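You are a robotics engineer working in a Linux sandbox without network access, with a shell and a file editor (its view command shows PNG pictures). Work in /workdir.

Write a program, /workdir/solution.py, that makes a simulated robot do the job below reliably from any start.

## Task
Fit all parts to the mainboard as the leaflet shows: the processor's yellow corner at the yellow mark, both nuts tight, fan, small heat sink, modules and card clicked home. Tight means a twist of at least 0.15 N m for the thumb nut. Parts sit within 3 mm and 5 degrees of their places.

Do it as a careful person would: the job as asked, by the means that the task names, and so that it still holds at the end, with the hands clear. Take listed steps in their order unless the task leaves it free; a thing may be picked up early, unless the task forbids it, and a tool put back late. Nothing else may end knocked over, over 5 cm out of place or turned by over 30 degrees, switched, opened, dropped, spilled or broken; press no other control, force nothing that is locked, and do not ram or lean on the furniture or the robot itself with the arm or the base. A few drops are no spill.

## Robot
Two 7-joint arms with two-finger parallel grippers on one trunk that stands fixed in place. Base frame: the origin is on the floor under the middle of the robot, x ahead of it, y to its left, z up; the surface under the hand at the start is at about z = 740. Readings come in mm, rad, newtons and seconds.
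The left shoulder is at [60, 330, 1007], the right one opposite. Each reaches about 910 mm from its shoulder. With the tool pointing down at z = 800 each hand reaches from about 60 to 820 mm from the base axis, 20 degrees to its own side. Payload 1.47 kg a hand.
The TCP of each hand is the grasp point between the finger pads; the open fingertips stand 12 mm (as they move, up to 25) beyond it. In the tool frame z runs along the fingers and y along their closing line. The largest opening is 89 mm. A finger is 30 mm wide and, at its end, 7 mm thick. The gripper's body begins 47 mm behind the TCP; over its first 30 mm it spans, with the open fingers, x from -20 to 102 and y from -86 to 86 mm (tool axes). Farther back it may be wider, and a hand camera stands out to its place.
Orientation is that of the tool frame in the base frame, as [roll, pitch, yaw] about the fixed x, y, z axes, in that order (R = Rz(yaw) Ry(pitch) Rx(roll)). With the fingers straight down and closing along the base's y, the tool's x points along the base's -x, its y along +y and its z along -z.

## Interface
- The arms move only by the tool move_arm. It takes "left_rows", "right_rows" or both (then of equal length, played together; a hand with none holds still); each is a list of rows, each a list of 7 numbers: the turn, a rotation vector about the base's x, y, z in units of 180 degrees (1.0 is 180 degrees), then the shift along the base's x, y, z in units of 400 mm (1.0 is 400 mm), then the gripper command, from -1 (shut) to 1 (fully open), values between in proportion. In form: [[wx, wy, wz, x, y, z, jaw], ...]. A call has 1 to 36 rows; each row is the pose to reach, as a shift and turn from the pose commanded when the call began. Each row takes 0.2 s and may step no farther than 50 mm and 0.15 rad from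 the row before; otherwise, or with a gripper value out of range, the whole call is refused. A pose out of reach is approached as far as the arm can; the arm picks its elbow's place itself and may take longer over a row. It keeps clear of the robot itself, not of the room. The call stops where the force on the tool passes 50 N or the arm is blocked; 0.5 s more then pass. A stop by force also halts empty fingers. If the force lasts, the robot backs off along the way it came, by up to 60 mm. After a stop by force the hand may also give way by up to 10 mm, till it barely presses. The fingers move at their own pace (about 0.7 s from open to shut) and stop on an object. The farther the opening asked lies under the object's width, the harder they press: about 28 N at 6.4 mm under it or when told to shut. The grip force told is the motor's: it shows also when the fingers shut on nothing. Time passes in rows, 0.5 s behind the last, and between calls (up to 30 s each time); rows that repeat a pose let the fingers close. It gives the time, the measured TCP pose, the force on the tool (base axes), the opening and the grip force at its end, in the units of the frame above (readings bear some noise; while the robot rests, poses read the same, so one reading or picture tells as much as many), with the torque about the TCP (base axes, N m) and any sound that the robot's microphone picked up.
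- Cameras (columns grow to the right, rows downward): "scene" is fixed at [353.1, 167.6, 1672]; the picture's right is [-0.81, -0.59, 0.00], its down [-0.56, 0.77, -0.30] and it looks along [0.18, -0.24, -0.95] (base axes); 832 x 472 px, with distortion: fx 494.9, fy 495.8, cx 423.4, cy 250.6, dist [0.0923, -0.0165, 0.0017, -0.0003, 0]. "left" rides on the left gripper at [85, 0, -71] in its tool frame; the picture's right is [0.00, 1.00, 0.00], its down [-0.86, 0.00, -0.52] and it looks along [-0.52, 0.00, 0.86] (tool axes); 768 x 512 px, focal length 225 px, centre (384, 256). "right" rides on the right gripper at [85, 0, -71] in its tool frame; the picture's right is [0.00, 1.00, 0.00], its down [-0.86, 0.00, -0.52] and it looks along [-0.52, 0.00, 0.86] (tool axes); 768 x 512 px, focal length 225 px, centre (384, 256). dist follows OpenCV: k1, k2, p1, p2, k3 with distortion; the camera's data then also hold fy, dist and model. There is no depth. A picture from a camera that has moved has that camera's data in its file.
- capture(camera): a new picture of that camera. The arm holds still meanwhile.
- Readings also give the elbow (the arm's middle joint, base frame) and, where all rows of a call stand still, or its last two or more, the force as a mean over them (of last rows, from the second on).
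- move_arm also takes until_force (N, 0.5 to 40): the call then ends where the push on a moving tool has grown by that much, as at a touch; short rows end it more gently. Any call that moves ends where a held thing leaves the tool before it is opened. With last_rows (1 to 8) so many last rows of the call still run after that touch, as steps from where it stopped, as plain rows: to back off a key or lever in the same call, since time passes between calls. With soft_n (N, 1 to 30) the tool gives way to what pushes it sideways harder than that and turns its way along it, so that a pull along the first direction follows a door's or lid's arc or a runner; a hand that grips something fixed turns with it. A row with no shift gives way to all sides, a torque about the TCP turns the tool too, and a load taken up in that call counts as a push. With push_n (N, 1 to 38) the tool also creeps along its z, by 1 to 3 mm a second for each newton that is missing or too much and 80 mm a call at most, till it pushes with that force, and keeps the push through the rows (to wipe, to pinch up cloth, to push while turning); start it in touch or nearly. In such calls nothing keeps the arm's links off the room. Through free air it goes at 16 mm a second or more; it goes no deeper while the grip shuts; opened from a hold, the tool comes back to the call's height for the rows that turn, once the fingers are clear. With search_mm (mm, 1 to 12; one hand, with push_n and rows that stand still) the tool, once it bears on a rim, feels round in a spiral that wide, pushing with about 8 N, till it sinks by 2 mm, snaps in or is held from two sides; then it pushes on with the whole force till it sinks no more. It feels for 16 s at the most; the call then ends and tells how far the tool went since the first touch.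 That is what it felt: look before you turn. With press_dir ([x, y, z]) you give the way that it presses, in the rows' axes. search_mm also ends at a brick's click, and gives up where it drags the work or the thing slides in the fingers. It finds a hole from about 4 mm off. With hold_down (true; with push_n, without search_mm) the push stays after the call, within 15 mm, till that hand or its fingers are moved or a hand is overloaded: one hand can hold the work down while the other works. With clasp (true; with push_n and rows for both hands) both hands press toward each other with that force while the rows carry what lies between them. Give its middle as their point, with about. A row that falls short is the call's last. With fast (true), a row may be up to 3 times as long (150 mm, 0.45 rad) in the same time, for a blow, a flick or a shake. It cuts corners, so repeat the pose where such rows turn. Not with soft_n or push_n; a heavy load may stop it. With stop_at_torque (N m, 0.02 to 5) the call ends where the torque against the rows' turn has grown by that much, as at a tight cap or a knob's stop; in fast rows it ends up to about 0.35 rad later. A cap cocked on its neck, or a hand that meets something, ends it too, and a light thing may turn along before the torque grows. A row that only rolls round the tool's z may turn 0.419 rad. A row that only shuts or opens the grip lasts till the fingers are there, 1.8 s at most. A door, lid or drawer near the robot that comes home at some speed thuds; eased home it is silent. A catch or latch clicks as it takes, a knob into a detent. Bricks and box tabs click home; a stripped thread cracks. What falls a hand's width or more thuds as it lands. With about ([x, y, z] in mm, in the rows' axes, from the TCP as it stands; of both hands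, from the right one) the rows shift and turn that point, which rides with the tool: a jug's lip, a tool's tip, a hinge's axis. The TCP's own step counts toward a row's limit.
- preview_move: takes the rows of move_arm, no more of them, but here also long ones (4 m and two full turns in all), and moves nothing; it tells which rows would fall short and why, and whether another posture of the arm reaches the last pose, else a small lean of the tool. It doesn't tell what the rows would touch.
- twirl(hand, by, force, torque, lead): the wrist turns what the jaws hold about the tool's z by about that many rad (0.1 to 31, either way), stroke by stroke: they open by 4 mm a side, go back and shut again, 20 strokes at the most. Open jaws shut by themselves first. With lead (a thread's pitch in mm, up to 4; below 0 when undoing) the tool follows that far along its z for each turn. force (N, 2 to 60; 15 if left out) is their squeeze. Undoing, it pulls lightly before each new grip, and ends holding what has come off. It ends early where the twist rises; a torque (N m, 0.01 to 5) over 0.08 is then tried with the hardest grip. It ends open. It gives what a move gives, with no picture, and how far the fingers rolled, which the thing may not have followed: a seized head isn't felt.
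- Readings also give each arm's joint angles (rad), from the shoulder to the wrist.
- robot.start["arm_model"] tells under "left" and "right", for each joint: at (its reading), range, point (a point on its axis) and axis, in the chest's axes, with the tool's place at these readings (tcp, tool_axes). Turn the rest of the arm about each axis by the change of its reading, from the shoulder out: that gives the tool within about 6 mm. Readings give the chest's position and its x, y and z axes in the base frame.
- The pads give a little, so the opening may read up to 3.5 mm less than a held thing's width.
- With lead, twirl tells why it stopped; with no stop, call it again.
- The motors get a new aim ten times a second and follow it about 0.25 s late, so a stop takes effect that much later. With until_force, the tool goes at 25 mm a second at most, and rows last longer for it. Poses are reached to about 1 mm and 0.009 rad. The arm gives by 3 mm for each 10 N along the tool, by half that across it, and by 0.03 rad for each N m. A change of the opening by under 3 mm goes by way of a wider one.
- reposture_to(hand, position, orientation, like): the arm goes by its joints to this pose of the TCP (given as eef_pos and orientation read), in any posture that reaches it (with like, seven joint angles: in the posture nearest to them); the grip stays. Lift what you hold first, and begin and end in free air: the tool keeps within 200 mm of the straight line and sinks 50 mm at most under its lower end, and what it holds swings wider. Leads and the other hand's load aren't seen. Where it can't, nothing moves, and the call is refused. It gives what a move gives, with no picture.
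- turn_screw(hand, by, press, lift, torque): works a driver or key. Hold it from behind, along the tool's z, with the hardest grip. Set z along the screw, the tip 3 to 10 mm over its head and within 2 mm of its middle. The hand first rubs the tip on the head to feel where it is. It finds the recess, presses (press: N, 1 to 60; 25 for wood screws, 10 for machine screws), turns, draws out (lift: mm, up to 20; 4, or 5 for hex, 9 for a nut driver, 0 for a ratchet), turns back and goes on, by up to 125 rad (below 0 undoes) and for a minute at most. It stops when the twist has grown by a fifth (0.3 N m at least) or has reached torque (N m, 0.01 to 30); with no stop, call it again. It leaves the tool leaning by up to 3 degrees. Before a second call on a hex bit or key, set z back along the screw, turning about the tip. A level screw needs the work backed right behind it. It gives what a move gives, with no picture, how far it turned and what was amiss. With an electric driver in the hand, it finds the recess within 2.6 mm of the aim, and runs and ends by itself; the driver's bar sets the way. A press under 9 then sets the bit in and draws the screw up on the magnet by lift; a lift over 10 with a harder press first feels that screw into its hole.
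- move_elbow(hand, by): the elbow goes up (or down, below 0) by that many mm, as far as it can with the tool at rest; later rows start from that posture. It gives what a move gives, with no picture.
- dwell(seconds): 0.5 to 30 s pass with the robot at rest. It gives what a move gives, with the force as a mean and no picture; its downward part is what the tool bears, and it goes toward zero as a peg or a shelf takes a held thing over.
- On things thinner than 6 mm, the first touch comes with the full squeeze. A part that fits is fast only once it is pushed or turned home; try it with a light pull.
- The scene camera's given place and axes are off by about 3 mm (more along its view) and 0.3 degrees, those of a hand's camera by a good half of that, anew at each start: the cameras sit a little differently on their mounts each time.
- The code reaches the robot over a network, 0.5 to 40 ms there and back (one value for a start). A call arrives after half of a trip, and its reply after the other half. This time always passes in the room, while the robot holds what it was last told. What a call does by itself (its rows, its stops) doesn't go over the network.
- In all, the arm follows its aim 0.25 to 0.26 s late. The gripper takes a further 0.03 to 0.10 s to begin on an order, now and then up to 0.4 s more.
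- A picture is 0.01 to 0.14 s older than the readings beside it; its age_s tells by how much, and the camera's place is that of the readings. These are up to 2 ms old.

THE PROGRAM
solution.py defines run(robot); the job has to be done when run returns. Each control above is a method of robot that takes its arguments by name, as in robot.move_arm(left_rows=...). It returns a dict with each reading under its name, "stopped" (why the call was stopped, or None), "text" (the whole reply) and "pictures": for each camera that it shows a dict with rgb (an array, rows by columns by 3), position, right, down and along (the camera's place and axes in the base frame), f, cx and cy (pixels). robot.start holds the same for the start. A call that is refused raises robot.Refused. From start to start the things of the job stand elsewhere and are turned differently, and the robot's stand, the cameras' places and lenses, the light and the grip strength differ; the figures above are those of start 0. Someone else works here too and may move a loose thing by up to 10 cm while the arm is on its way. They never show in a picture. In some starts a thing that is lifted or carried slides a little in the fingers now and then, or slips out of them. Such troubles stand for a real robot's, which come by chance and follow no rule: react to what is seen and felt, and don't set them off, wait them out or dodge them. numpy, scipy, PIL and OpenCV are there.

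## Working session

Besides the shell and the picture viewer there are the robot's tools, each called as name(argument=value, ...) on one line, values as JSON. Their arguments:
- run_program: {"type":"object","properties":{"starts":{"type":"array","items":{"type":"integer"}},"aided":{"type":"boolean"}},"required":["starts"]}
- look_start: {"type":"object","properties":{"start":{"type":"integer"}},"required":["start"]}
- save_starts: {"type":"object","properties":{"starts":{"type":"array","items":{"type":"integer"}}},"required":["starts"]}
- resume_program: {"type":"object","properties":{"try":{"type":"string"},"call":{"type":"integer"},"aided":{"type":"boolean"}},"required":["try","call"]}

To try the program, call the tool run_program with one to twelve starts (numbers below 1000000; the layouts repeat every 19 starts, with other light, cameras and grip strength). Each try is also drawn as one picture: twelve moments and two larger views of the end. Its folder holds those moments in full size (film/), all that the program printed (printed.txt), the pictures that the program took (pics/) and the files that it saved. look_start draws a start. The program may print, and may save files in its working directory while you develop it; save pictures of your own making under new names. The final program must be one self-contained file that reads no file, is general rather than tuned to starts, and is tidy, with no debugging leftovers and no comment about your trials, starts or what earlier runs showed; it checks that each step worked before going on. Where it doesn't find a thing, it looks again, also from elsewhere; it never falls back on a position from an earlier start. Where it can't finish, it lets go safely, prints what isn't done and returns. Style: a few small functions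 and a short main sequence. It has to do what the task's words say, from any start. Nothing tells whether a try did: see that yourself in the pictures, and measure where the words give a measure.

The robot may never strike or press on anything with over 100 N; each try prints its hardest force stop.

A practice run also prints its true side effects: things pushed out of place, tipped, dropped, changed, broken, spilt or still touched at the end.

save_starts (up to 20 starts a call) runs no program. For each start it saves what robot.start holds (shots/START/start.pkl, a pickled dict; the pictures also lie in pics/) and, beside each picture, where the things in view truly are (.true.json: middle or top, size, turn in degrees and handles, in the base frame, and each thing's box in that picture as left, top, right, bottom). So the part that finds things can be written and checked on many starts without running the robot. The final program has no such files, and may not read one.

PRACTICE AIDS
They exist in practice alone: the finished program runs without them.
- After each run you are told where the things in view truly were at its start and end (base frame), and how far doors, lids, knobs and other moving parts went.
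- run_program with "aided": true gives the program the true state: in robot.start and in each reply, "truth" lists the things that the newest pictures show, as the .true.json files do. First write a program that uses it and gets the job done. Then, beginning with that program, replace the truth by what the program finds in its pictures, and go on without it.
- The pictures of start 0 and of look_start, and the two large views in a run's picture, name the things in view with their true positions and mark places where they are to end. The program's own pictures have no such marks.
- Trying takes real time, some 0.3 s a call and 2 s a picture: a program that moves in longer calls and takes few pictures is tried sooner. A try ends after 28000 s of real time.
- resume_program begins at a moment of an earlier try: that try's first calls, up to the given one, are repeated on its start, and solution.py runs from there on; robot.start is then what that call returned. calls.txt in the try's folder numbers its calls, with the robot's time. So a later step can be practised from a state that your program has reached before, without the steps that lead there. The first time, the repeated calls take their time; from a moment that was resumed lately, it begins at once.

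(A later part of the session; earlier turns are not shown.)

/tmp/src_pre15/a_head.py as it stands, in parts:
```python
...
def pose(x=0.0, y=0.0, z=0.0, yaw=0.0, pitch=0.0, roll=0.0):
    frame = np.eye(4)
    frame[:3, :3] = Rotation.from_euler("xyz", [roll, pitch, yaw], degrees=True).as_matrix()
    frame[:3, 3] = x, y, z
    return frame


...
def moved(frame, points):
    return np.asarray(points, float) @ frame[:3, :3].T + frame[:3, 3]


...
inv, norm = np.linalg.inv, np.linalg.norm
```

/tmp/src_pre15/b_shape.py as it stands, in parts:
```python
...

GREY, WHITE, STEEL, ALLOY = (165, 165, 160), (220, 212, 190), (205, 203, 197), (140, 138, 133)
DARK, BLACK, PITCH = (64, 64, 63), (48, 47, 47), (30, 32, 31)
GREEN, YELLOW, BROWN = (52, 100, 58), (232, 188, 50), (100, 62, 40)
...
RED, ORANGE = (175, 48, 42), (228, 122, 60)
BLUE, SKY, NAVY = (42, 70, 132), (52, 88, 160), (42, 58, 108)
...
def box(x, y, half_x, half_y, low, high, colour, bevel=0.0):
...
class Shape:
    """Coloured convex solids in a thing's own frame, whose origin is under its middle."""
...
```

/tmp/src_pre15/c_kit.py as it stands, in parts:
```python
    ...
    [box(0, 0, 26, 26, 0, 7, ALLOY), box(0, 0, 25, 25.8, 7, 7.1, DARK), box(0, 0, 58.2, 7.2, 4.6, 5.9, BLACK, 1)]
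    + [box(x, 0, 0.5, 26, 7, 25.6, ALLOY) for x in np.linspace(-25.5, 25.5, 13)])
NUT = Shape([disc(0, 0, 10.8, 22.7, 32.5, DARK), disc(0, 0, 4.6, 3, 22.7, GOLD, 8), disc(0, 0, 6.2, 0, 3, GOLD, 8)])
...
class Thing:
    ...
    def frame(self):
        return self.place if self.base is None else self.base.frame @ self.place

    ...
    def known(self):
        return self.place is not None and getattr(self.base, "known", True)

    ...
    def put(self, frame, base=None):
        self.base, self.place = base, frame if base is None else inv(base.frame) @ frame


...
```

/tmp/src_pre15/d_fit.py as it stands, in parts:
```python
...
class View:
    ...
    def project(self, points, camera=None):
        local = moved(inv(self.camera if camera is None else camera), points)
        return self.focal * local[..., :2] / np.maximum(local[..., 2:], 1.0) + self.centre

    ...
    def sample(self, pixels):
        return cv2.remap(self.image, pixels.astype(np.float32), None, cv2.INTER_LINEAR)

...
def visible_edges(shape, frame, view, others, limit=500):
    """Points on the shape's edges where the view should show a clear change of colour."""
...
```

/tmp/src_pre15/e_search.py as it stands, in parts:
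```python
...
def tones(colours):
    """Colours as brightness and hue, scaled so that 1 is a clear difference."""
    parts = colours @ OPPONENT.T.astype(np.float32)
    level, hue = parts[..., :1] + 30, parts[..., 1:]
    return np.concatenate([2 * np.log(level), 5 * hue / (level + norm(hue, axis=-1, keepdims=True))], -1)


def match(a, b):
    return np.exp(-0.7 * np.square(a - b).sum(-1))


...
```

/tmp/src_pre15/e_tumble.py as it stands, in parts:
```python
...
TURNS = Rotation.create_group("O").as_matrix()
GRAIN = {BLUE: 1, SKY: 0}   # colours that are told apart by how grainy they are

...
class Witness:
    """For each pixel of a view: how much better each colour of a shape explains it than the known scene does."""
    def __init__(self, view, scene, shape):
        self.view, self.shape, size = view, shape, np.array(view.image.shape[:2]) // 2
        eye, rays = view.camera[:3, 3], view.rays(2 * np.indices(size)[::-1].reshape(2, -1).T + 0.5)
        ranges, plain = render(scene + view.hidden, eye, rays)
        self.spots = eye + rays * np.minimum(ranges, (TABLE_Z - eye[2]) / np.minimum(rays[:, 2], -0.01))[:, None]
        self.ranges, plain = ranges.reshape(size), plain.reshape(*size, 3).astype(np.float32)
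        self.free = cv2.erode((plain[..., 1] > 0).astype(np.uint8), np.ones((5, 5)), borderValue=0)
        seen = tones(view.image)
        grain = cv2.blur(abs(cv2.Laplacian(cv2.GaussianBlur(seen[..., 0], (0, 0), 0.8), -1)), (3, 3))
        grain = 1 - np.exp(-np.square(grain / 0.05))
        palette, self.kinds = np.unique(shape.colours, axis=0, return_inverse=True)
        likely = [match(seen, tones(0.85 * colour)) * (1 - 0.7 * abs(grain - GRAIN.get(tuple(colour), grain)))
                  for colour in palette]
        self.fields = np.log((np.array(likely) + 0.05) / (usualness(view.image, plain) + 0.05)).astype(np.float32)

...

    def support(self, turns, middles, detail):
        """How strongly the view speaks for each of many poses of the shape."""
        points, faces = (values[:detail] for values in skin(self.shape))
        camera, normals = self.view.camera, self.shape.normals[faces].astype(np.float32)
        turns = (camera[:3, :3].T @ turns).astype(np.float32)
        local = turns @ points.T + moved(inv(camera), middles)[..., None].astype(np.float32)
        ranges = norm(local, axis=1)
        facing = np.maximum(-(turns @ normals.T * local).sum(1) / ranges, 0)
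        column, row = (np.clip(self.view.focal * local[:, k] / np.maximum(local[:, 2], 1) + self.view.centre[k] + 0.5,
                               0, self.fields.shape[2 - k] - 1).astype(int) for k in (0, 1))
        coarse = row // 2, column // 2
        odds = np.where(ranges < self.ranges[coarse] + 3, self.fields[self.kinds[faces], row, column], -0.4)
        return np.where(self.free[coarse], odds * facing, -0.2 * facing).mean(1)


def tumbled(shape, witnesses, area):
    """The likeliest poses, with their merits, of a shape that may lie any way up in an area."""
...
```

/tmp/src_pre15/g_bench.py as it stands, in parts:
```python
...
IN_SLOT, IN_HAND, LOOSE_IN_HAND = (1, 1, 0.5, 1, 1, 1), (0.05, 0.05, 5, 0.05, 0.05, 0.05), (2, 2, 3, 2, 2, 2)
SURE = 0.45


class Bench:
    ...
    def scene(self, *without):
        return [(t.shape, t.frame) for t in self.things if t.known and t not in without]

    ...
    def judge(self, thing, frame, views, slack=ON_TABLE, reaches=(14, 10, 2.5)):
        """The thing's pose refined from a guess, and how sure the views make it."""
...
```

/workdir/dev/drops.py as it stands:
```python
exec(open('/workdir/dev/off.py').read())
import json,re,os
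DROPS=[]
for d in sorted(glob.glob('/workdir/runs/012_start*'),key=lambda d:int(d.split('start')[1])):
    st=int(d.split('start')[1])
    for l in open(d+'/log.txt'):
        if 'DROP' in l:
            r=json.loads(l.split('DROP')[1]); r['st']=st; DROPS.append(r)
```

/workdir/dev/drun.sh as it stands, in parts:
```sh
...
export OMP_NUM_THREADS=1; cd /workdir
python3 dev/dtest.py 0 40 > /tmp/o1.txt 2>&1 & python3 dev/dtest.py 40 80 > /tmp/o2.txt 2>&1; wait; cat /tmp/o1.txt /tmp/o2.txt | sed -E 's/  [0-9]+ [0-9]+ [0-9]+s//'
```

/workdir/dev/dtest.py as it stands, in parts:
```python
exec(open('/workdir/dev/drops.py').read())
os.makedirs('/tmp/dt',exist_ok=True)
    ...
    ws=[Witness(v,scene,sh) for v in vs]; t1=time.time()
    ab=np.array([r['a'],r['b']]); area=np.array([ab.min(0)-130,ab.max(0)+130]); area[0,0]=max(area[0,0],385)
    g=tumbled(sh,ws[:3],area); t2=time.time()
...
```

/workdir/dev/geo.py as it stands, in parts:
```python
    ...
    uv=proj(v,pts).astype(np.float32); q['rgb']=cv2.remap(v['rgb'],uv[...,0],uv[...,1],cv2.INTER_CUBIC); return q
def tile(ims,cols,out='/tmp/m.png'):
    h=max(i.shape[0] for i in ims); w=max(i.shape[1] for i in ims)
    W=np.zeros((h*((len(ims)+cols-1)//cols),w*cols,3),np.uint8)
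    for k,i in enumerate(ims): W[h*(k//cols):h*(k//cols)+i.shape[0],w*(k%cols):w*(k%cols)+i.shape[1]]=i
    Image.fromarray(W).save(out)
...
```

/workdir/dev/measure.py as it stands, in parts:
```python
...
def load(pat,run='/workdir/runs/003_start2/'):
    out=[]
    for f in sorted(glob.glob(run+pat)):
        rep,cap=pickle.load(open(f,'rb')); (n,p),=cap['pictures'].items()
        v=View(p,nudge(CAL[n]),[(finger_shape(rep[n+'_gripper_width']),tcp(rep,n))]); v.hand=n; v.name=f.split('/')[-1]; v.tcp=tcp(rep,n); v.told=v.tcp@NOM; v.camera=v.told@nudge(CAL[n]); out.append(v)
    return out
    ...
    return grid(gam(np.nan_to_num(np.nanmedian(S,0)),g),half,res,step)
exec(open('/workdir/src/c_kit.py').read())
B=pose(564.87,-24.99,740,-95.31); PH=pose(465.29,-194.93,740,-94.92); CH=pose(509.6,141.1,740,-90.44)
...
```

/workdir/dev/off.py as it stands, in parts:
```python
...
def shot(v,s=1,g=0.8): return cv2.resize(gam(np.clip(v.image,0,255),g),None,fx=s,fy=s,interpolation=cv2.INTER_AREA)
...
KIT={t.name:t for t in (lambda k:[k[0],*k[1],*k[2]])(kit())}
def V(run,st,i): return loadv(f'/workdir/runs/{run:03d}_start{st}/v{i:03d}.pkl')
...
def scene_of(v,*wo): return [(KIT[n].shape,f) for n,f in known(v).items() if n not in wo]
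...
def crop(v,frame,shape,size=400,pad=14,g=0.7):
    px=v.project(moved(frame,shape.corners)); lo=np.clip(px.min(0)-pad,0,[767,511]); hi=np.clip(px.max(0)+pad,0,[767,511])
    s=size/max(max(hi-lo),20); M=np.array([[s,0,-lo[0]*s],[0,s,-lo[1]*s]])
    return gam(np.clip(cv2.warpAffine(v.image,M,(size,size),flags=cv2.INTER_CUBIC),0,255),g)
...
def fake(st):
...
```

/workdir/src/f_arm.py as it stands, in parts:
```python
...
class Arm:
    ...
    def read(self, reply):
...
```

run_program(starts=[2])

```text
start 2: the program ran to its end; ended at 124 s after 36 calls; force stops 0; side effects: none; picture: runs/016_start2/film.png
truly, at the start (base frame, mm): mainboard middle [565.0, -25.0, 762.0], turned -95.0 degrees; processor middle [424.0, -167.0, 761.0], turned -95.0 degrees; large heat sink middle [636.0, -233.0, 755.0], turned -84.0 degrees; clock cell middle [476.0, -170.0, 758.0], turned -95.0 degrees; thumb nut middle [411.0, -220.0, 764.0], turned -95.0 degrees; thumb nut middle [457.0, -224.0, 764.0], turned -95.0 degrees; processor fan middle [717.0, 125.0, 747.0], turned -82.0 degrees; small heat sink middle [637.0, 175.0, 749.0], turned 163.0 degrees; flash module middle [519.0, -199.0, 767.0], turned -95.0 degrees; video card middle [509.0, 103.0, 777.0], turned 0.0 degrees; memory module middle [510.0, 176.0, 764.0], turned 0.0 degrees; memory module middle [510.0, 141.0, 764.0], turned 0.0 degrees; parts holder middle [465.0, -195.0, 751.0], turned -95.0 degrees; card holder middle [510.0, 141.0, 749.0], turned -90.0 degrees; large red button middle [508.0, 410.0, 755.0], turned -90.0 degrees; large green button middle [568.0, 410.0, 755.0], turned -90.0 degrees
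truly, at the end (base frame, mm): mainboard middle [565.0, -25.0, 762.0], turned -95.0 degrees; processor middle [424.0, -167.0, 761.0], turned -95.0 degrees; large heat sink middle [636.0, -233.0, 755.0], turned -84.0 degrees; clock cell middle [476.0, -170.0, 758.0], turned -95.0 degrees; thumb nut middle [411.0, -220.0, 764.0], turned -95.0 degrees; thumb nut middle [457.0, -224.0, 764.0], turned -95.0 degrees; processor fan middle [717.0, 125.0, 747.0], turned -82.0 degrees; small heat sink middle [637.0, 175.0, 749.0], turned 163.0 degrees; flash module middle [519.0, -199.0, 767.0], turned -95.0 degrees; video card middle [509.0, 103.0, 777.0], turned 0.0 degrees; memory module middle [510.0, 176.0, 764.0], turned 0.0 degrees; memory module middle [510.0, 141.0, 764.0], turned 0.0 degrees; card holder middle [510.0, 141.0, 749.0], turned -90.0 degrees; large red button middle [508.0, 410.0, 755.0], turned -90.0 degrees; large blue button middle [508.0, 470.0, 755.0], turned -90.0 degrees; large green button middle [568.0, 410.0, 755.0], turned -90.0 degrees
start 6.2 [ 1.02 -0.32 -0.53  2.04 -0.16  1.38 -0.16] [ 429. -174. 1063.] tw -17
go 8.9 [ 0.84  0.47 -0.54  1.47  0.25  1.27 -1.37] [600. -85. 970.] tw -70
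go 15.2 [ 1.19 -0.17 -0.93  2.42 -0.18  0.83  1.88] [ 450. -229.  880.] tw 100
go 22.4 [ 0.7   0.99 -0.25  0.81  0.21  1.36 -1.12] [641.  60. 879.] tw -60
go 26.5 [ 0.64 -0.25 -0.44  2.54 -0.15  0.83 -1.98] [ 419. -260.  882.] tw -120
go 34.0 [ 0.86  0.86 -0.49  1.1   0.39  1.26  1.92] [621.  40. 879.] tw 120
park 38.7 [ 0.79 -0.56 -0.67  2.47 -0.37  1.15  0.32] [ 400. -320.  957.] tw -0
go 43.8 [ 0.59  0.42 -0.21  1.48  0.09  1.25 -1.28] [600. -86. 971.] tw -70
go 50.1 [ 0.64 -0.11 -0.39  2.42 -0.05  0.81  1.79] [ 450. -230.  879.] tw 100
go 56.4 [ 0.57  0.98  0.06  0.82 -0.05  1.35 -1.03] [641.  60. 881.] tw -60
go 59.6 [ 0.23 -0.22 -0.04  2.54 -0.01  0.82 -2.08] [ 420. -258.  880.] tw -119
go 67.1 [ 0.68  0.81 -0.15  1.12  0.12  1.22  2.04] [620.  40. 880.] tw 120
park 70.8 [ 0.42 -0.47 -0.35  2.48 -0.17  1.11  0.15] [ 400. -320.  960.] tw -0
go 74.7 [ 0.63  0.44 -0.26  1.47  0.12  1.25 -1.3 ] [601. -85. 970.] tw -70
go 81.1 [ 0.7  -0.11 -0.45  2.42 -0.07  0.82  1.8 ] [ 451. -230.  880.] tw 100
go 87.4 [ 0.59  0.96  0.01  0.84 -0.01  1.33 -1.04] [640.  60. 880.] tw -60
go 91.5 [ 0.29 -0.23 -0.1   2.55 -0.03  0.82 -2.08] [ 417. -262.  880.] tw -120
go 100.0 [ 0.72  0.82 -0.24  1.1   0.18  1.23  2.01] [622.  41. 881.] tw 120
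park 104.8 [ 0.5  -0.47 -0.41  2.47 -0.2   1.11  0.19] [ 402. -317.  959.] tw 1
wrong 108.3 [ 2.44  0.54 -2.49  2.46  0.35  1.15 -0.3 ] [ 401. -317.  959.] tw 0
go 114.7 [ 0.99  0.95 -0.77  1.07  0.62  1.33 -0.26] [621.  41. 881.] tw 0
go 118.8 [ 2.28  0.43 -2.1   2.53  0.47  0.9  -0.37] [ 418. -260.  879.] tw -0
go 123.7 [ 0.99  0.92 -0.74  1.11  0.59  1.31 -0.27] [619.  38. 880.] tw -0
```

```bash
cd /workdir; grep -B1 elbow runs/016_start2/log.txt | cut -c1-170
```

```text
  #5 15s r cross n29  at [ 449.8 -229.4  879.5] e [-0.2  0.6 -0.5] [ 0.1 -0.  -0.4] f [ 0.2  0.  -0.1] w 88.9 q7 1.88 tw 100 st 347  
  elbow [ 1.19 -0.17 -0.93  2.42 -0.18  0.83  1.89] 16.1 [-0.36 -0.01  0.3   0.05  0.    0.26]
--
  #12 39s r cross n16  at [ 400.  -320.3  957.1] e [-0.  -0.3 -2.9] [-0.   0.  -0.1] f [-0.1 -0.3  0.1] w 88.9 q7 0.32 tw -0 st 330  
  elbow [ 0.41 -0.46 -0.35  2.48 -0.17  1.1   0.14] 39.9 [ 0.09  0.28  1.34 -0.02 -0.11 -0.17]
--
  #28 105s r cross n16  at [ 401.8 -317.2  959.2] e [ 1.8  2.8 -0.8] [-0.1 -0.1 -0. ] f [ 0.1 -0.   0.1] w 88.9 q7 0.19 tw 1 st 333  
  elbow [ 2.98  0.43 -2.96  2.47  0.08  1.1  -0.07] 109.5 [-0.01  0.2   0.2  -0.06 -0.23 -0.  ]
--
  #34 119s r cross n13  at [ 418.5 -260.5  878.6] e [-1.5 -0.5 -1.4] [0.1 0.  0. ] f [ 0.  -0.2 -0. ] w 88.9 q7 -0.37 tw -0 st 313  
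  elbow [ 2.68  0.27 -2.49  2.54  0.23  0.83 -0.18] 120.0 [-0.86  0.24  1.44  0.05  0.    0.  ]
```

```bash
cd /workdir; export OMP_NUM_THREADS=1; python3 - <<'E'
p='src/b_shape.py'; s=open(p).read()
s=s.replace("GREY, WHITE, STEEL, ALLOY = (165, 165, 160), (220, 212, 190), (205, 203, 197), (140, 138, 133)",
"GREY, WHITE, STEEL = (165, 165, 160), (220, 212, 190), (205, 203, 197)\nALLOY, FINS = (140, 138, 133), (145, 143, 138)")
open(p,'w').write(s)
p='src/c_kit.py'; s=open(p).read()
s=s.replace("7, 25.6, ALLOY) for x","7, 25.6, FINS) for x")
open(p,'w').write(s)
p='src/e_tumble.py'; s=open(p).read()
s=s.replace("GRAIN = {BLUE: 1, SKY: 0}","GRAIN = {BLUE: 1, FINS: 1, SKY: 0}")
open(p,'w').write(s)
E
cat > /tmp/q3.py <<'E'
exec(open('/workdir/dev/drops.py').read())
ims=[]
for k,i in ((22,0),(44,2),(73,1),(22,4)):
    r=DROPS[k]; v=V(12,r['st'],r['first']+i); sh=KIT[r['name']].shape
    w=Witness(v,scene_of(v,r['name']),sh)
    pal=[tuple(c) for c in np.unique(sh.colours,axis=0)]
    f=w.fields[pal.index(FINS)]; g=w.fields[pal.index(BLACK)]
    m=np.clip(np.dstack([128+50*f,128+50*g,128+0*f]),0,255).astype(np.uint8)
    ims.append(np.hstack([shot(v)[:380,84:684],m[:380,84:684]]))
Image.fromarray(np.vstack(ims)).save('/tmp/m.png')
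E
python3 /tmp/q3.py
```

```text
(no output)
```

View /tmp/m.png

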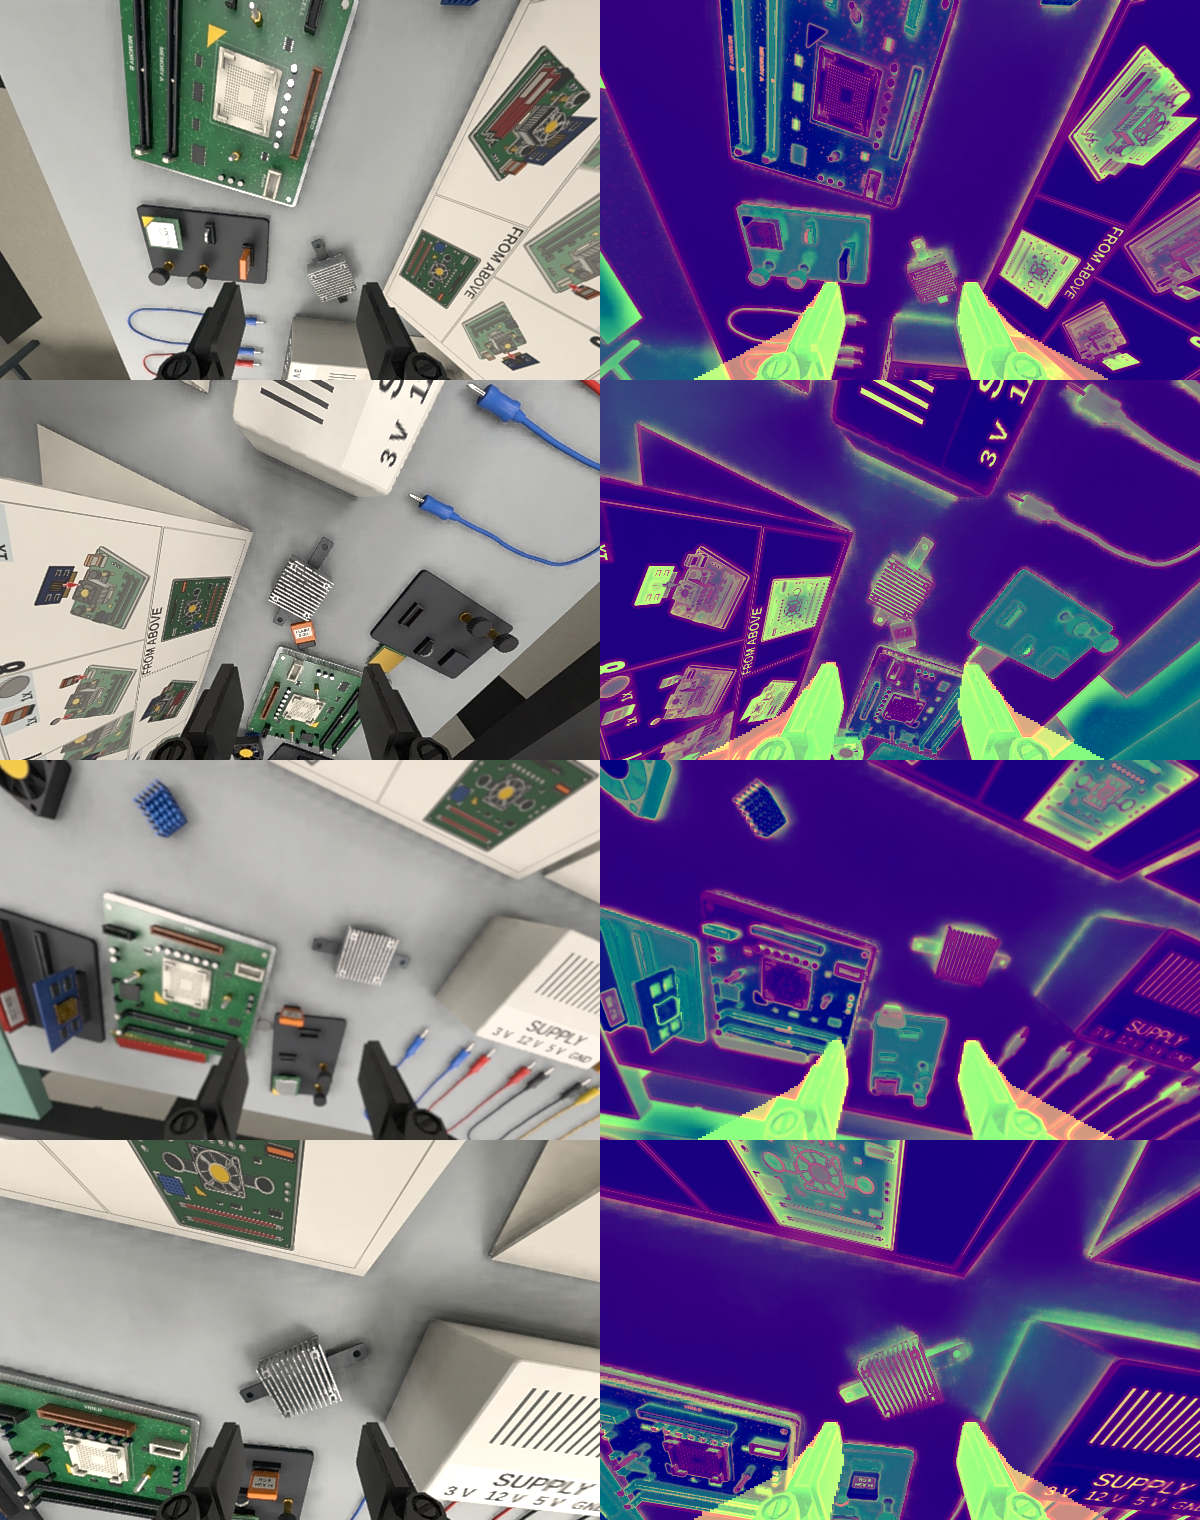

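```bash
cd /workdir; export OMP_NUM_THREADS=1; python3 - <<'E'
p='src/e_tumble.py'; s=open(p).read()
old=s[s.index("        likely = [match(seen"):s.index("        self.fields = np.log")]
new='''        blurred = tones(cv2.blur(view.image, (5, 5)))
        likely = [match(blurred, tones(0.85 * colour)) * (0.3 + 2 * cv2.blur(grain, (7, 7)) ** 2) if tuple(colour) in GRAINY else
                  match(seen, tones(0.85 * colour)) * (1 - 0.7 * grain * (tuple(colour) == SKY)) for colour in palette]
'''
s=s.replace(old,new).replace("GRAIN = {BLUE: 1, FINS: 1, SKY: 0}   # colours that are told apart by how grainy they are","GRAINY = BLUE, FINS")
open(p,'w').write(s)
p='dev/dtest.py'; s=open(p).read()
s=s.replace("area[0,0]=max(area[0,0],385)","cs=np.vstack([moved(f,s_.corners) for s_,f in scene_of(V(12,r['st'],11))])[:,:2]; area=np.clip(area,cs.min(0)-(20,40),cs.max(0)+(25,40))")
open(p,'w').write(s)
E
(python3 dev/dtest.py 2,18,29,38,52,67,74 > /tmp/o1.txt 2>&1 &  python3 dev/dtest.py 5,14,22,44,59,61,73 > /tmp/o2.txt 2>&1; wait; cat /tmp/o1.txt /tmp/o2.txt)
```

```text
2 ll heat sink tilt   0 glob 0.70/1 0.70/1 0.69/1 0.68/3 | 0.68,0.94/0.8>0.3 t1 0.68,0.94/0.7>0.3 t1 0.67,0.94/0.4>0.3 t1  7 7 6s
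18 ll heat sink tilt   0 glob 0.72/1 0.71/1 0.70/1 0.70/1 | 0.72,0.90/0.8>0.7 t1 0.72,0.90/1.0>0.7 t1 0.72,0.90/0.5>0.7 t1  7 7 5s
29 ll heat sink tilt  90 glob 0.57/2 0.54/2 0.54/3 0.53/1 | 0.59,0.43/1.9>1.4 t16 0.58,0.39/1.2>1.9 t17 0.55,0.72/1.6>0.5 t89  6 7 6s
38 ll heat sink tilt   0 glob 0.70/1 0.70/1 0.68/1 0.68/1 | 0.68,0.94/1.0>0.4 t1 0.67,0.93/0.5>0.6 t1 0.67,0.94/0.5>0.4 t1  7 6 7s
52 ll heat sink tilt 180 glob 0.42/2 0.41/2 0.40/2 0.40/1 | 0.61,0.90/0.7>0.7 t178 0.61,0.90/1.4>0.7 t178 0.60,0.90/1.2>0.7 t178  7 8 7s
67 ll heat sink tilt 159 glob 0.61/2 0.60/2 0.59/1 0.59/1 | 0.60,0.64/2.2>0.6 t155 0.60,0.65/2.0>0.7 t157 0.58,0.80/1.8>0.8 t160  6 7 7s
74 ll heat sink tilt  90 glob 0.52/1 0.51/1 0.50/1 0.49/4 | 0.59,0.98/0.7>0.3 t89 0.59,0.35/1.8>2.0 t12 0.58,0.98/0.8>0.3 t89  6 6 6s
5 ge heat sink tilt   0 glob 0.15/26 0.14/4 0.14/25 0.14/28 | 0.13,0.49/3.9>2.9 t5 0.13,0.82/1.7>2.8 t1 0.12,0.56/1.8>0.5 t7  7 4 3s
14 ge heat sink tilt   0 glob 0.21/3 0.21/3 0.18/28 0.18/6 | 0.17,0.81/1.7>2.5 t0 0.17,0.48/4.2>4.8 t6 0.15,0.60/4.0>1.8 t9  8 4 5s
22 ge heat sink tilt   0 glob 0.16/4 0.15/8 0.15/6 0.15/25 | 0.18,0.79/2.2>2.7 t0 0.17,0.41/6.1>3.7 t13 0.17,0.45/4.3>3.0 t6  6 4 4s
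44 ge heat sink tilt   0 glob 0.22/4 0.21/4 0.21/6 0.20/33 | 0.17,0.87/1.8>2.8 t0 0.17,0.86/3.3>2.8 t0 0.16,0.40/5.8>5.9 t10  7 4 4s
59 ge heat sink tilt   0 glob 0.18/3 0.17/2 0.16/3 0.14/19 | 0.17,0.52/3.7>1.8 t5 0.17,0.52/3.8>1.8 t5 0.16,0.73/1.0>3.1 t0  7 4 4s
61 ge heat sink tilt   0 glob 0.13/24 0.12/5 0.11/25 0.11/3 | 0.17,0.75/2.1>2.9 t0 0.17,0.74/2.0>2.9 t0 0.16,0.44/5.7>2.4 t6  8 4 4s
73 ge heat sink tilt   0 glob 0.09/2 0.09/3 0.08/7 0.06/18 | 0.10,0.70/2.6>3.1 t0 0.10,0.76/2.0>3.1 t1 0.09,0.47/4.7>2.4 t2  6 4 4s
```

```bash
cd /workdir; export OMP_NUM_THREADS=1; cat > dev/dtest.py <<'E'
exec(open('/workdir/dev/drops.py').read())
os.makedirs('/tmp/dt',exist_ok=True)
def note(*a): pass
def wire(v,shape,frame,c,size=200):
    r=np.ptp(shape.corners)*0.6+8
    im=crop(v,pose(*c),Shape([box(0,0,r,r,-1,1,RED)]),size,2,0.8)
    px=v.project(moved(pose(*c),Shape([box(0,0,r,r,-1,1,RED)]).corners)); lo=np.clip(px.min(0)-2,0,[767,511]); hi=np.clip(px.max(0)+2,0,[767,511]); s=size/max(max(hi-lo),20)
    pts=visible_edges(shape,frame,v,[])[0]
    for q in (v.project(moved(frame,pts))-lo)*s: cv2.circle(im,tuple(int(round(a)) for a in q),0,(0,255,255),-1)
    q=((v.project(moved(frame,[[0,0,shape.middle[2]],[0,0,shape.high[2]+6]]))-lo)*s).astype(int); cv2.line(im,tuple(q[0].tolist()),tuple(q[1].tolist()),(255,0,255),1)
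    return im
def case(k):
    r=DROPS[k]; vs=[V(12,r['st'],i) for i in range(r['first'],r['last']+1)]
    b=fake(r['st']); T={t.name:t for t in b.things}
    for n,f in known(V(12,r['st'],11)).items(): T[n].put(f,T[n].base)
    c=np.vstack([moved(f,s.corners) for s,f in b.scene()]); b.area=np.array([c.min(0),c.max(0)])[:,:2]
    for n,f in known(vs[0]).items(): T[n].put(f,T[n].base)
    for j in range(k):
        if DROPS[j]['st']==r['st']:
            t=T[DROPS[j]['name']]
            try: t.put(pickle.load(open(f'/tmp/dt/{j}.pkl','rb')))
            except: t.place=None
    return r,b,T[r['name']],vs,np.array(r['truth']['centre'])
def close(b,part,vs,spot):
    ws=[Witness(v,b.scene(part),part.shape) for v in vs]
    res=[(*b.judge(part,g,vs,LYING,(6,4,2.5)),m) for g,m in tumbled(part.shape,ws,spot+[[-40],[40]])]
    return sorted(res,key=lambda f:-f[1]-f[2])
if __name__=='__main__':
  mode=sys.argv[1]
  for k in (range(int(sys.argv[2]),int(sys.argv[3])) if len(sys.argv)==4 else map(int,sys.argv[2].split(','))):
    if k>=len(DROPS) or not DROPS[k]['truth']: continue
    r,b,part,vs,c=case(k); sh=part.shape; t=time.time()
    out=f"{k} {r['name'][-9:]:9s} t{r['truth']['tilt']:<3d}"
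    if 'g' in mode:
        ws=[Witness(v,b.scene(part),sh) for v in vs[:3]]
        ab=np.array([r['a'],r['b']]); area=np.clip([ab.min(0)-130,ab.max(0)+130],*(b.area+MARGIN))
        out+=' glob'
        for _ in range(4):
            f,m=tumbled(sh,ws,area)[0]; spot=moved(f,sh.middle); d=norm((spot-c)[:2]); out+=f' {m:.2f}/{d:.0f}'
            if d<30: break
            for w in ws: w.dismiss(spot)
    if 'c' in mode:
        res=close(b,part,vs[3:],c[:2])
        out+=' | '+' '.join(f'{s:.2f},{m:.2f}/{norm(moved(f,sh.middle)-c):.1f} t{np.degrees(np.arccos(f[2,2])):.0f}' for f,s,m in res[:2])
        f=res[0][0]
        im=np.hstack([wire(v,sh,f,c) for v in vs[3:]]); cv2.putText(im,str(k),(2,12),0,0.5,(255,255,255)); Image.fromarray(im).save(f'/tmp/dt/{k}.png')
        if norm(moved(f,sh.middle)-c)<5: pickle.dump(f,open(f'/tmp/dt/{k}.pkl','wb'))
    if 'f' in mode:
        oth=[p for p in b.parts if p is not part and p.known and norm(p.frame[:2,3]-c[:2])>110 and p.shape is not sh]; p=oth[k%len(oth)]
        part.put(res[0][0]); f,s,m=close(b,p,vs[3:],c[:2])[0]; out+=f' | false {p.name[-9:]} {s:.2f},{m:.2f}'
    print(out,flush=True)
E
python3 - <<'E'
p='src/e_tumble.py'; s=open(p).read()
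s=s.replace('''    def support(self''','''    def dismiss(self, spot):
        """Stops speaking for a place where the shape turned out not to be."""
        pixels = np.indices(self.free.shape)[::-1].transpose(1, 2, 0) * 2
        radius = 25 * self.view.focal / norm(spot - self.view.camera[:3, 3])
        self.free[norm(pixels - self.view.project(spot), axis=-1) < radius] = 0

    def support(self''')
open(p,'w').write(s)
p='src/g_bench.py'; s=open(p).read()
s=s.replace("SURE = 0.45\n","LYING, MARGIN = (5, 5, 5, 8, 8, 8), [[-20, -40], [25, 40]]\nSURE = 0.45\n")
open(p,'w').write(s)
E
cat > dev/drun.sh <<'E'
#!/bin/bash
export OMP_NUM_THREADS=1; cd /workdir
python3 dev/dtest.py $1 0 40 > /tmp/o1.txt 2>&1 & python3 dev/dtest.py $1 40 80 > /tmp/o2.txt 2>&1; wait; cat /tmp/o1.txt /tmp/o2.txt | sort -k2,2 -s > /tmp/o.txt
E
cp -r /tmp/dt /tmp/dt_old; bash dev/drun.sh gcf; cat /tmp/o.txt
```

```text
Still running in the background as job /tmp/bash_jobs.1000/84ceaf0dc688 (pid 7100).
```

```bash
cat /tmp/o.txt; cat /tmp/bash_jobs.1000/84ceaf0dc688/stderr | tail -5
```

```text
3 fan       t19  glob 0.41/0 | 0.95,0.34/0.6 t20 0.95,0.33/0.6 t20 | false thumb nut 0.58,0.03
15 fan       t0   glob 0.56/1 | 0.95,0.50/0.6 t1 0.94,0.50/0.6 t1 | false ideo card 0.01,-0.04
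25 fan       t0   glob 0.50/1 | 0.99,0.50/0.4 t0 0.99,0.50/0.4 t0 | false sh module 0.00,-0.07
31 fan       t0   glob 0.28/2 | 0.75,0.27/0.5 t1 0.75,0.27/0.5 t1 | false sh module 0.00,0.00
40 fan       t0   glob 0.50/1 | 0.91,0.47/0.5 t0 0.91,0.47/0.5 t0 | false sh module 0.00,0.00
64 fan       t1   glob 0.31/2 | 0.86,0.30/0.4 t1 0.86,0.30/0.4 t1 | false heat sink 0.19,-0.01
77 fan       t17  glob 0.37/1 | 0.88,0.30/0.4 t17 0.88,0.30/0.4 t17 | false lock cell 0.75,0.01
2 heat sink t0   glob 0.70/1 | 0.94,0.68/0.3 t1 0.94,0.68/0.3 t1 | false thumb nut 0.12,-0.12
5 heat sink t0   glob 0.16/2 | 0.82,0.13/2.8 t1 0.57,0.12/1.4 t4 | false sh module 0.24,-0.12
14 heat sink t0   glob 0.21/3 | 0.80,0.17/2.5 t0 0.82,0.15/2.5 t0 | false heat sink 0.00,-0.02
18 heat sink t0   glob 0.71/1 | 0.90,0.72/0.7 t1 0.90,0.72/0.7 t1 | false processor 0.05,-0.05
22 heat sink t0   glob 0.16/2 | 0.79,0.18/2.7 t0 0.79,0.17/2.7 t0 | false thumb nut 0.31,-0.06
29 heat sink t90  glob 0.57/1 | 0.49,0.56/1.6 t20 0.44,0.59/0.8 t23 | false lock cell 0.82,0.03
38 heat sink t0   glob 0.70/1 | 0.95,0.68/0.4 t1 0.93,0.67/0.6 t1 | false thumb nut 0.18,-0.13
44 heat sink t0   glob 0.21/3 | 0.86,0.17/2.8 t0 0.86,0.17/2.8 t0 | false ry module 0.00,-0.03
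52 heat sink t180 glob 0.42/1 | 0.90,0.61/0.7 t178 0.90,0.61/0.7 t178 | false thumb nut 0.29,0.06
59 heat sink t0   glob 0.19/2 | 0.75,0.17/3.1 t1 0.75,0.17/3.1 t1 | false lock cell 0.34,-0.04
61 heat sink t0   glob 0.13/9 | 0.76,0.17/2.9 t0 0.76,0.17/2.9 t0 | false thumb nut 0.43,-0.04
67 heat sink t159 glob 0.61/1 | 0.83,0.61/0.8 t160 0.82,0.57/0.8 t160 | false sh module 0.00,0.00
73 heat sink t0   glob 0.09/0 | 0.77,0.10/3.1 t0 0.76,0.10/3.1 t1 | false thumb nut 0.28,-0.06
74 heat sink t90  glob 0.52/1 | 0.98,0.59/0.3 t89 0.98,0.58/0.3 t89 | false fan 1.00,0.25
6 ideo card t58  glob 0.38/1 | 0.80,0.24/1.3 t58 0.79,0.16/1.3 t58 | false lock cell 0.13,0.11
30 ideo card t63  glob 0.21/5 | 0.74,0.21/0.3 t62 0.75,0.13/0.3 t62 | false lock cell 0.00,0.40
46 ideo card t122 glob 0.30/1 | 0.73,0.32/1.3 t121 0.73,0.28/1.3 t121 | false sh module 0.19,0.00
53 ideo card t118 glob 0.60/1 | 0.85,0.56/1.2 t118 0.80,0.47/4.3 t118 | false sh module 0.52,-0.05
79 ideo card t3   glob 0.11/1 | 0.77,0.04/0.6 t3 0.50,0.02/12.4 t177 | false lock cell 0.91,-0.01
0 lock cell t90  glob 0.10/1 | 0.35,0.02/2.2 t66 0.28,0.02/3.8 t72 | false processor 0.15,-0.07
21 lock cell t45  glob 0.05/2 | 0.52,0.02/44.9 t37 0.42,0.02/45.3 t157 | false ideo card 0.00,-0.01
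39 lock cell t90  glob 0.15/257 0.14/0 | 0.47,0.04/13.0 t111 0.43,0.04/13.4 t115 | false ry module 0.87,0.11
47 lock cell t27  glob 0.08/53 0.04/5 | 0.30,-0.03/47.2 t96 0.29,-0.03/46.3 t80 | false ry module 0.00,-0.05
50 lock cell t74  glob 0.06/235 0.04/0 | 0.57,0.01/3.4 t78 0.50,0.01/1.8 t79 | false processor 0.22,-0.07
62 lock cell t19  glob 0.15/131 0.04/4 | 0.80,0.00/48.0 t81 0.79,0.00/48.2 t83 | false ry module 0.02,-0.04
72 lock cell t90  glob 0.18/1 | 0.28,0.05/14.1 t117 0.00,0.05/7.2 t125 | false heat sink 0.16,-0.05
4 processor t16  glob 0.08/1 | 0.69,0.01/0.6 t15 0.47,-0.04/0.6 t15 | false ideo card 0.00,-0.03
12 processor t13  glob 0.07/1 | 0.86,0.07/0.4 t13 0.63,0.01/0.3 t13 | false fan 0.22,-0.03
27 processor t0   glob 0.41/1 | 0.96,0.26/1.5 t2 0.63,0.21/1.3 t2 | false ry module 0.00,-0.03
37 processor t10  glob -0.01/226 -0.01/212 -0.01/217 -0.01/231 | 0.80,0.05/1.0 t10 0.61,-0.01/0.8 t11 | false thumb nut 0.23,-0.02
43 processor t172 glob 0.80/0 | 0.86,0.31/0.5 t172 0.85,0.31/0.5 t172 | false heat sink 0.27,-0.01
58 processor t177 glob 0.39/1 | 0.93,0.26/0.7 t177 0.93,0.26/0.7 t177 | false heat sink 0.82,0.47
69 processor t0   glob 0.54/2 | 0.97,0.41/1.3 t1 0.60,0.34/1.2 t2 | false ideo card 0.00,-0.03
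75 processor t8   glob 0.56/0 | 0.82,0.41/1.0 t5 0.51,0.38/0.8 t5 | false ideo card 0.01,-0.03
1 ry module t149 glob 0.10/1 | 0.66,0.03/1.3 t152 0.65,0.00/0.9 t151 | false heat sink 0.18,-0.03
8 ry module t117 glob 0.54/2 | 0.70,0.46/1.0 t115 0.74,0.33/1.0 t115 | false heat sink 0.18,-0.05
11 ry module t109 glob 0.52/1 | 0.84,0.31/1.3 t107 0.86,0.23/1.1 t109 | false thumb nut 0.45,-0.06
17 ry module t90  glob 0.37/1 | 0.85,0.60/1.3 t92 0.84,0.43/1.5 t92 | false ideo card 0.01,-0.04
20 ry module t90  glob 0.49/1 | 0.83,0.21/1.4 t93 0.59,0.06/1.7 t81 | false thumb nut 0.19,-0.05
28 ry module t109 glob 0.69/1 | 0.78,0.49/1.2 t108 0.70,0.32/27.5 t108 | false fan 0.21,-0.03
32 ry module t13  glob 0.19/2 | 0.77,0.12/0.9 t13 0.64,0.09/0.9 t13 | false processor 0.00,-0.01
34 ry module t82  glob 0.47/1 | 0.84,0.55/0.9 t77 0.84,0.40/0.9 t77 | false lock cell 0.65,0.14
42 ry module t85  glob 0.47/2 | 0.97,0.20/1.1 t83 0.97,0.12/1.1 t83 | false thumb nut 0.45,-0.04
49 ry module t56  glob 0.48/1 | 0.83,0.25/1.1 t55 0.79,0.10/1.0 t55 | false fan 0.17,-0.01
54 ry module t2   glob 0.31/0 | 0.92,0.33/0.4 t2 0.83,0.27/0.4 t2 | false processor 0.04,-0.08
55 ry module t4   glob 0.32/1 | 0.94,0.31/0.5 t5 0.82,0.26/0.5 t5 | false heat sink 0.10,-0.05
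65 ry module t1   glob 0.23/0 | 0.95,0.29/0.5 t1 0.90,0.25/0.6 t1 | false heat sink 0.14,-0.07
66 ry module t91  glob 0.61/1 | 0.87,0.53/1.2 t90 0.59,0.37/16.4 t89 | false thumb nut 0.24,-0.07
71 ry module t101 glob 0.57/1 | 0.86,0.61/1.3 t99 0.57,0.47/9.9 t99 | false ideo card 0.03,-0.05
78 ry module t90  glob 0.54/1 | 0.81,0.62/1.1 t87 0.54,0.46/16.6 t85 | false heat sink 0.28,-0.02
9 sh module t90  glob 0.46/1 | 0.77,0.51/0.8 t88 0.77,0.49/0.8 t89 | false thumb nut 0.89,0.00
16 sh module t0   glob 0.18/1 | 0.99,0.23/0.3 t0 0.99,0.23/0.3 t0 | false fan 1.00,-0.02
26 sh module t95  glob 0.29/1 | 0.78,0.35/0.6 t94 0.78,0.32/0.6 t94 | false lock cell 0.68,-0.02
35 sh module t108 glob 0.35/1 | 0.83,0.55/10.7 t71 0.83,0.55/10.7 t71 | false heat sink 0.14,-0.06
41 sh module t90  glob 0.50/1 | 0.86,0.50/1.0 t89 0.86,0.50/1.0 t89 | false lock cell 0.58,0.01
57 sh module t103 glob 0.25/1 | 0.76,0.38/0.9 t103 0.75,0.38/0.9 t103 | false thumb nut 0.17,-0.04
68 sh module t90  glob 0.45/1 | 0.81,0.50/1.1 t88 0.81,0.48/1.1 t88 | false heat sink 0.50,0.07
70 sh module t0   glob 0.22/0 | 0.82,0.23/0.6 t1 0.82,0.23/0.5 t1 | false processor 0.00,-0.01
7 thumb nut t90  glob 0.31/0 | 0.82,0.27/0.4 t85 0.79,0.26/0.3 t85 | false heat sink 0.16,-0.04
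10 thumb nut t90  glob 0.17/1 | 0.64,0.17/1.0 t87 0.63,0.17/1.5 t89 | false heat sink 0.81,0.38
13 thumb nut t170 glob 0.35/0 | 0.80,0.28/1.8 t171 0.79,0.28/1.7 t171 | false ry module 0.01,-0.03
19 thumb nut t0   glob 0.17/184 0.15/148 0.10/276 0.01/99 | 0.70,-0.02/1.2 t2 0.54,-0.02/8.4 t5 | false heat sink 0.19,-0.01
23 thumb nut t22  glob 0.04/1 | 0.75,0.02/0.6 t22 0.74,0.01/0.6 t22 | false ry module 0.23,-0.02
24 thumb nut t0   glob 0.02/2 | 0.77,0.00/41.4 t21 0.64,-0.00/8.2 t4 | false heat sink 0.14,-0.04
33 thumb nut t77  glob 0.39/1 | 0.76,0.33/0.9 t73 0.76,0.32/1.0 t73 | false ry module 0.01,-0.03
36 thumb nut t90  glob 0.18/1 | 0.62,0.16/1.4 t88 0.59,0.15/2.1 t86 | false heat sink 0.13,-0.05
45 thumb nut t0   glob 0.16/1 | 0.73,0.12/0.4 t3 0.69,0.12/1.3 t8 | false sh module 0.11,-0.05
48 thumb nut t90  glob 0.17/1 | 0.68,0.13/2.5 t79 0.67,0.13/1.5 t88 | false ry module 0.00,-0.03
51 thumb nut t90  glob 0.37/1 | 0.80,0.37/0.8 t89 0.77,0.38/0.7 t89 | false heat sink 0.86,0.45
56 thumb nut t90  glob 0.18/0 | 0.76,0.33/1.0 t87 0.77,0.32/0.9 t87 | false heat sink 0.24,0.10
60 thumb nut t77  glob 0.31/1 | 0.76,0.36/1.3 t79 0.73,0.35/1.3 t78 | false lock cell 0.00,0.02
63 thumb nut t180 glob 0.28/1 | 0.81,0.31/1.4 t180 0.81,0.31/1.5 t180 | false heat sink 0.13,-0.06
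76 thumb nut t90  glob 0.07/1 | 0.57,0.03/1.7 t87 0.55,0.03/13.6 t29 | false ry module 0.00,-0.03
```

```bash
cd /workdir; python3 - <<'E'
from PIL import Image
import numpy as np
ks=(35,29,76,48,74,67,37,24)
ims=[np.array(Image.open(f'/tmp/dt/{k}.png')) for k in ks]
Image.fromarray(np.vstack([np.hstack(ims[i:i+2]) for i in range(0,8,2)])).save(f'/tmp/m.png')
E
```

```text
(no output)
```

View /tmp/m.png

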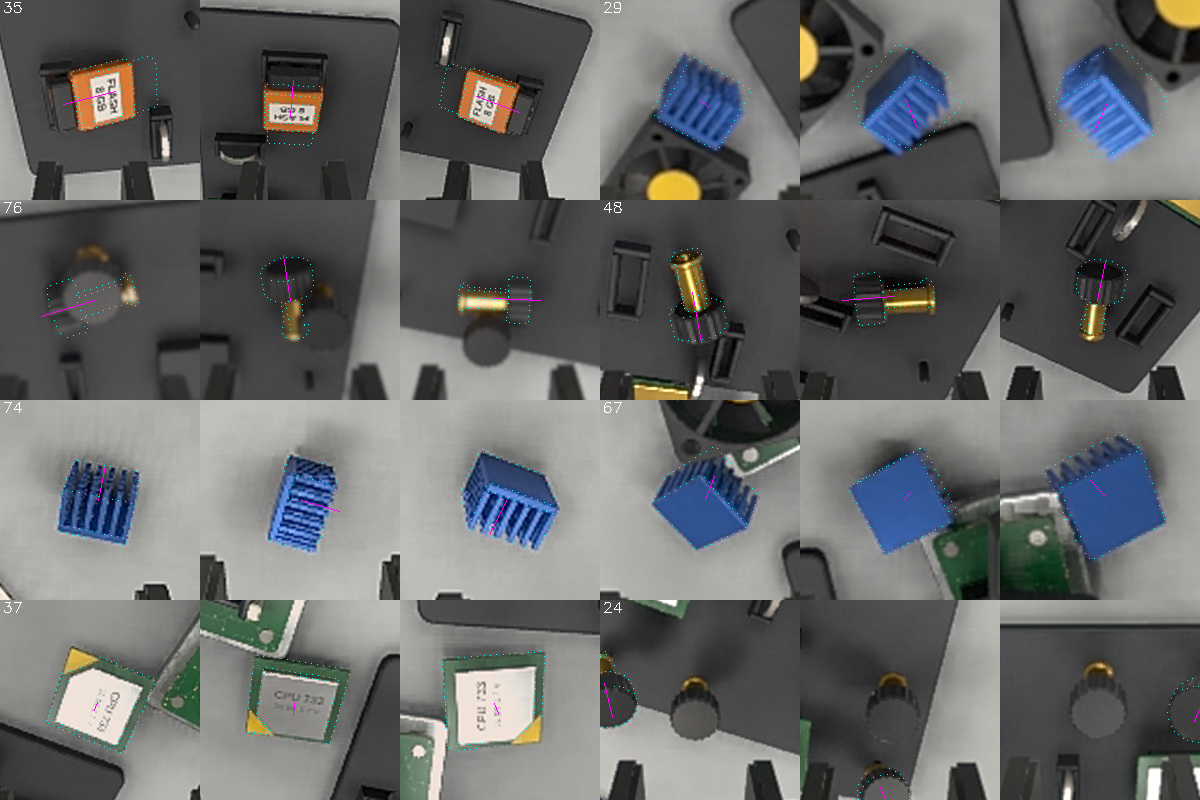

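```bash
cd /workdir; export OMP_NUM_THREADS=1; cat > /tmp/q3.py <<'E'
exec(open('/workdir/dev/dtest.py').read().split("if __name__")[0])
rows=[]
for k in (37,4,12):
    r,b,part,vs,c=case(k); sh=part.shape; f=pickle.load(open(f'/tmp/dt/{k}.pkl','rb')); pal=[tuple(x) for x in np.unique(sh.colours,axis=0)]; row=[]
    for v in vs[:3]+vs[4:5]:
        w=Witness(v,b.scene(part),sh)
        print(k, w.support(f[None,:3,:3],moved(f,sh.middle)[None],4000).round(2),end=' ')
        px=v.project(c).astype(int); R=int(40*v.focal/norm(c-v.camera[:3,3])); sl=np.s_[max(0,px[1]-R):px[1]+R,max(0,px[0]-R):px[0]+R]
        m=np.clip(np.dstack([128+50*w.fields[pal.index(x)] for x in (YELLOW,GREEN,STEEL)]),0,255).astype(np.uint8)
        if m[sl].size==0: row.append(np.zeros((150,300,3),np.uint8)); continue
        row.append(np.hstack([cv2.resize(a[sl],(150,150),interpolation=cv2.INTER_NEAREST) for a in (np.clip(v.image,0,255).astype(np.uint8),m)]))
        print([v.sample(v.project(moved(f,[[q]])))[0,0].round() for q in ((18,0,4),(0,18,4),(-17,-17,4),(8,8,7))])
    rows.append(np.hstack(row))
Image.fromarray(np.vstack(rows)).save('/tmp/m.png')
E
python3 /tmp/q3.py
```

```text
37 [-0.02] [array([46., 73., 50.], dtype=float32), array([41., 70., 45.], dtype=float32), array([225., 185.,  63.], dtype=float32), array([115., 113., 108.], dtype=float32)]
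37 [0.03] [array([53., 74., 55.], dtype=float32), array([50., 78., 54.], dtype=float32), array([229., 182.,  43.], dtype=float32), array([144., 142., 137.], dtype=float32)]
37 [-0.07] [array([143., 160., 140.], dtype=float32), array([147., 163., 143.], dtype=float32), array([237., 218., 107.], dtype=float32), array([237., 220., 209.], dtype=float32)]
37 [-0.01] [array([39., 59., 42.], dtype=float32), array([45., 76., 50.], dtype=float32), array([199., 154.,  25.], dtype=float32), array([134., 131., 126.], dtype=float32)]
4 [0.06] [array([105., 107., 100.], dtype=float32), array([61., 82., 63.], dtype=float32), array([197., 156.,  44.], dtype=float32), array([187., 183., 178.], dtype=float32)]
4 [0.1] [array([142., 140., 135.], dtype=float32), array([71., 89., 71.], dtype=float32), array([215., 172.,  61.], dtype=float32), array([201., 194., 188.], dtype=float32)]
4 [0.1] [array([46., 53., 46.], dtype=float32), array([72., 90., 71.], dtype=float32), array([213., 169.,  48.], dtype=float32), array([163., 159., 154.], dtype=float32)]
4 [0.03] [array([114., 118., 109.], dtype=float32), array([68., 83., 68.], dtype=float32), array([201., 157.,  41.], dtype=float32), array([199., 194., 188.], dtype=float32)]
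12 [0.1] [array([70., 81., 66.], dtype=float32), array([ 81., 108.,  80.], dtype=float32), array([217., 189.,  54.], dtype=float32), array([193., 197., 196.], dtype=float32)]
12 [0.08] [array([135., 142., 134.], dtype=float32), array([112., 126., 107.], dtype=float32), array([217., 186.,  70.], dtype=float32), array([199., 203., 203.], dtype=float32)]
12 [0.06] [array([78., 93., 74.], dtype=float32), array([ 78., 100.,  76.], dtype=float32), array([217., 205.,  72.], dtype=float32), array([218., 224., 226.], dtype=float32)]
12 [0.03] [array([116., 128., 114.], dtype=float32), array([100., 114.,  94.], dtype=float32), array([213., 170.,  45.], dtype=float32), array([197., 202., 204.], dtype=float32)]
```

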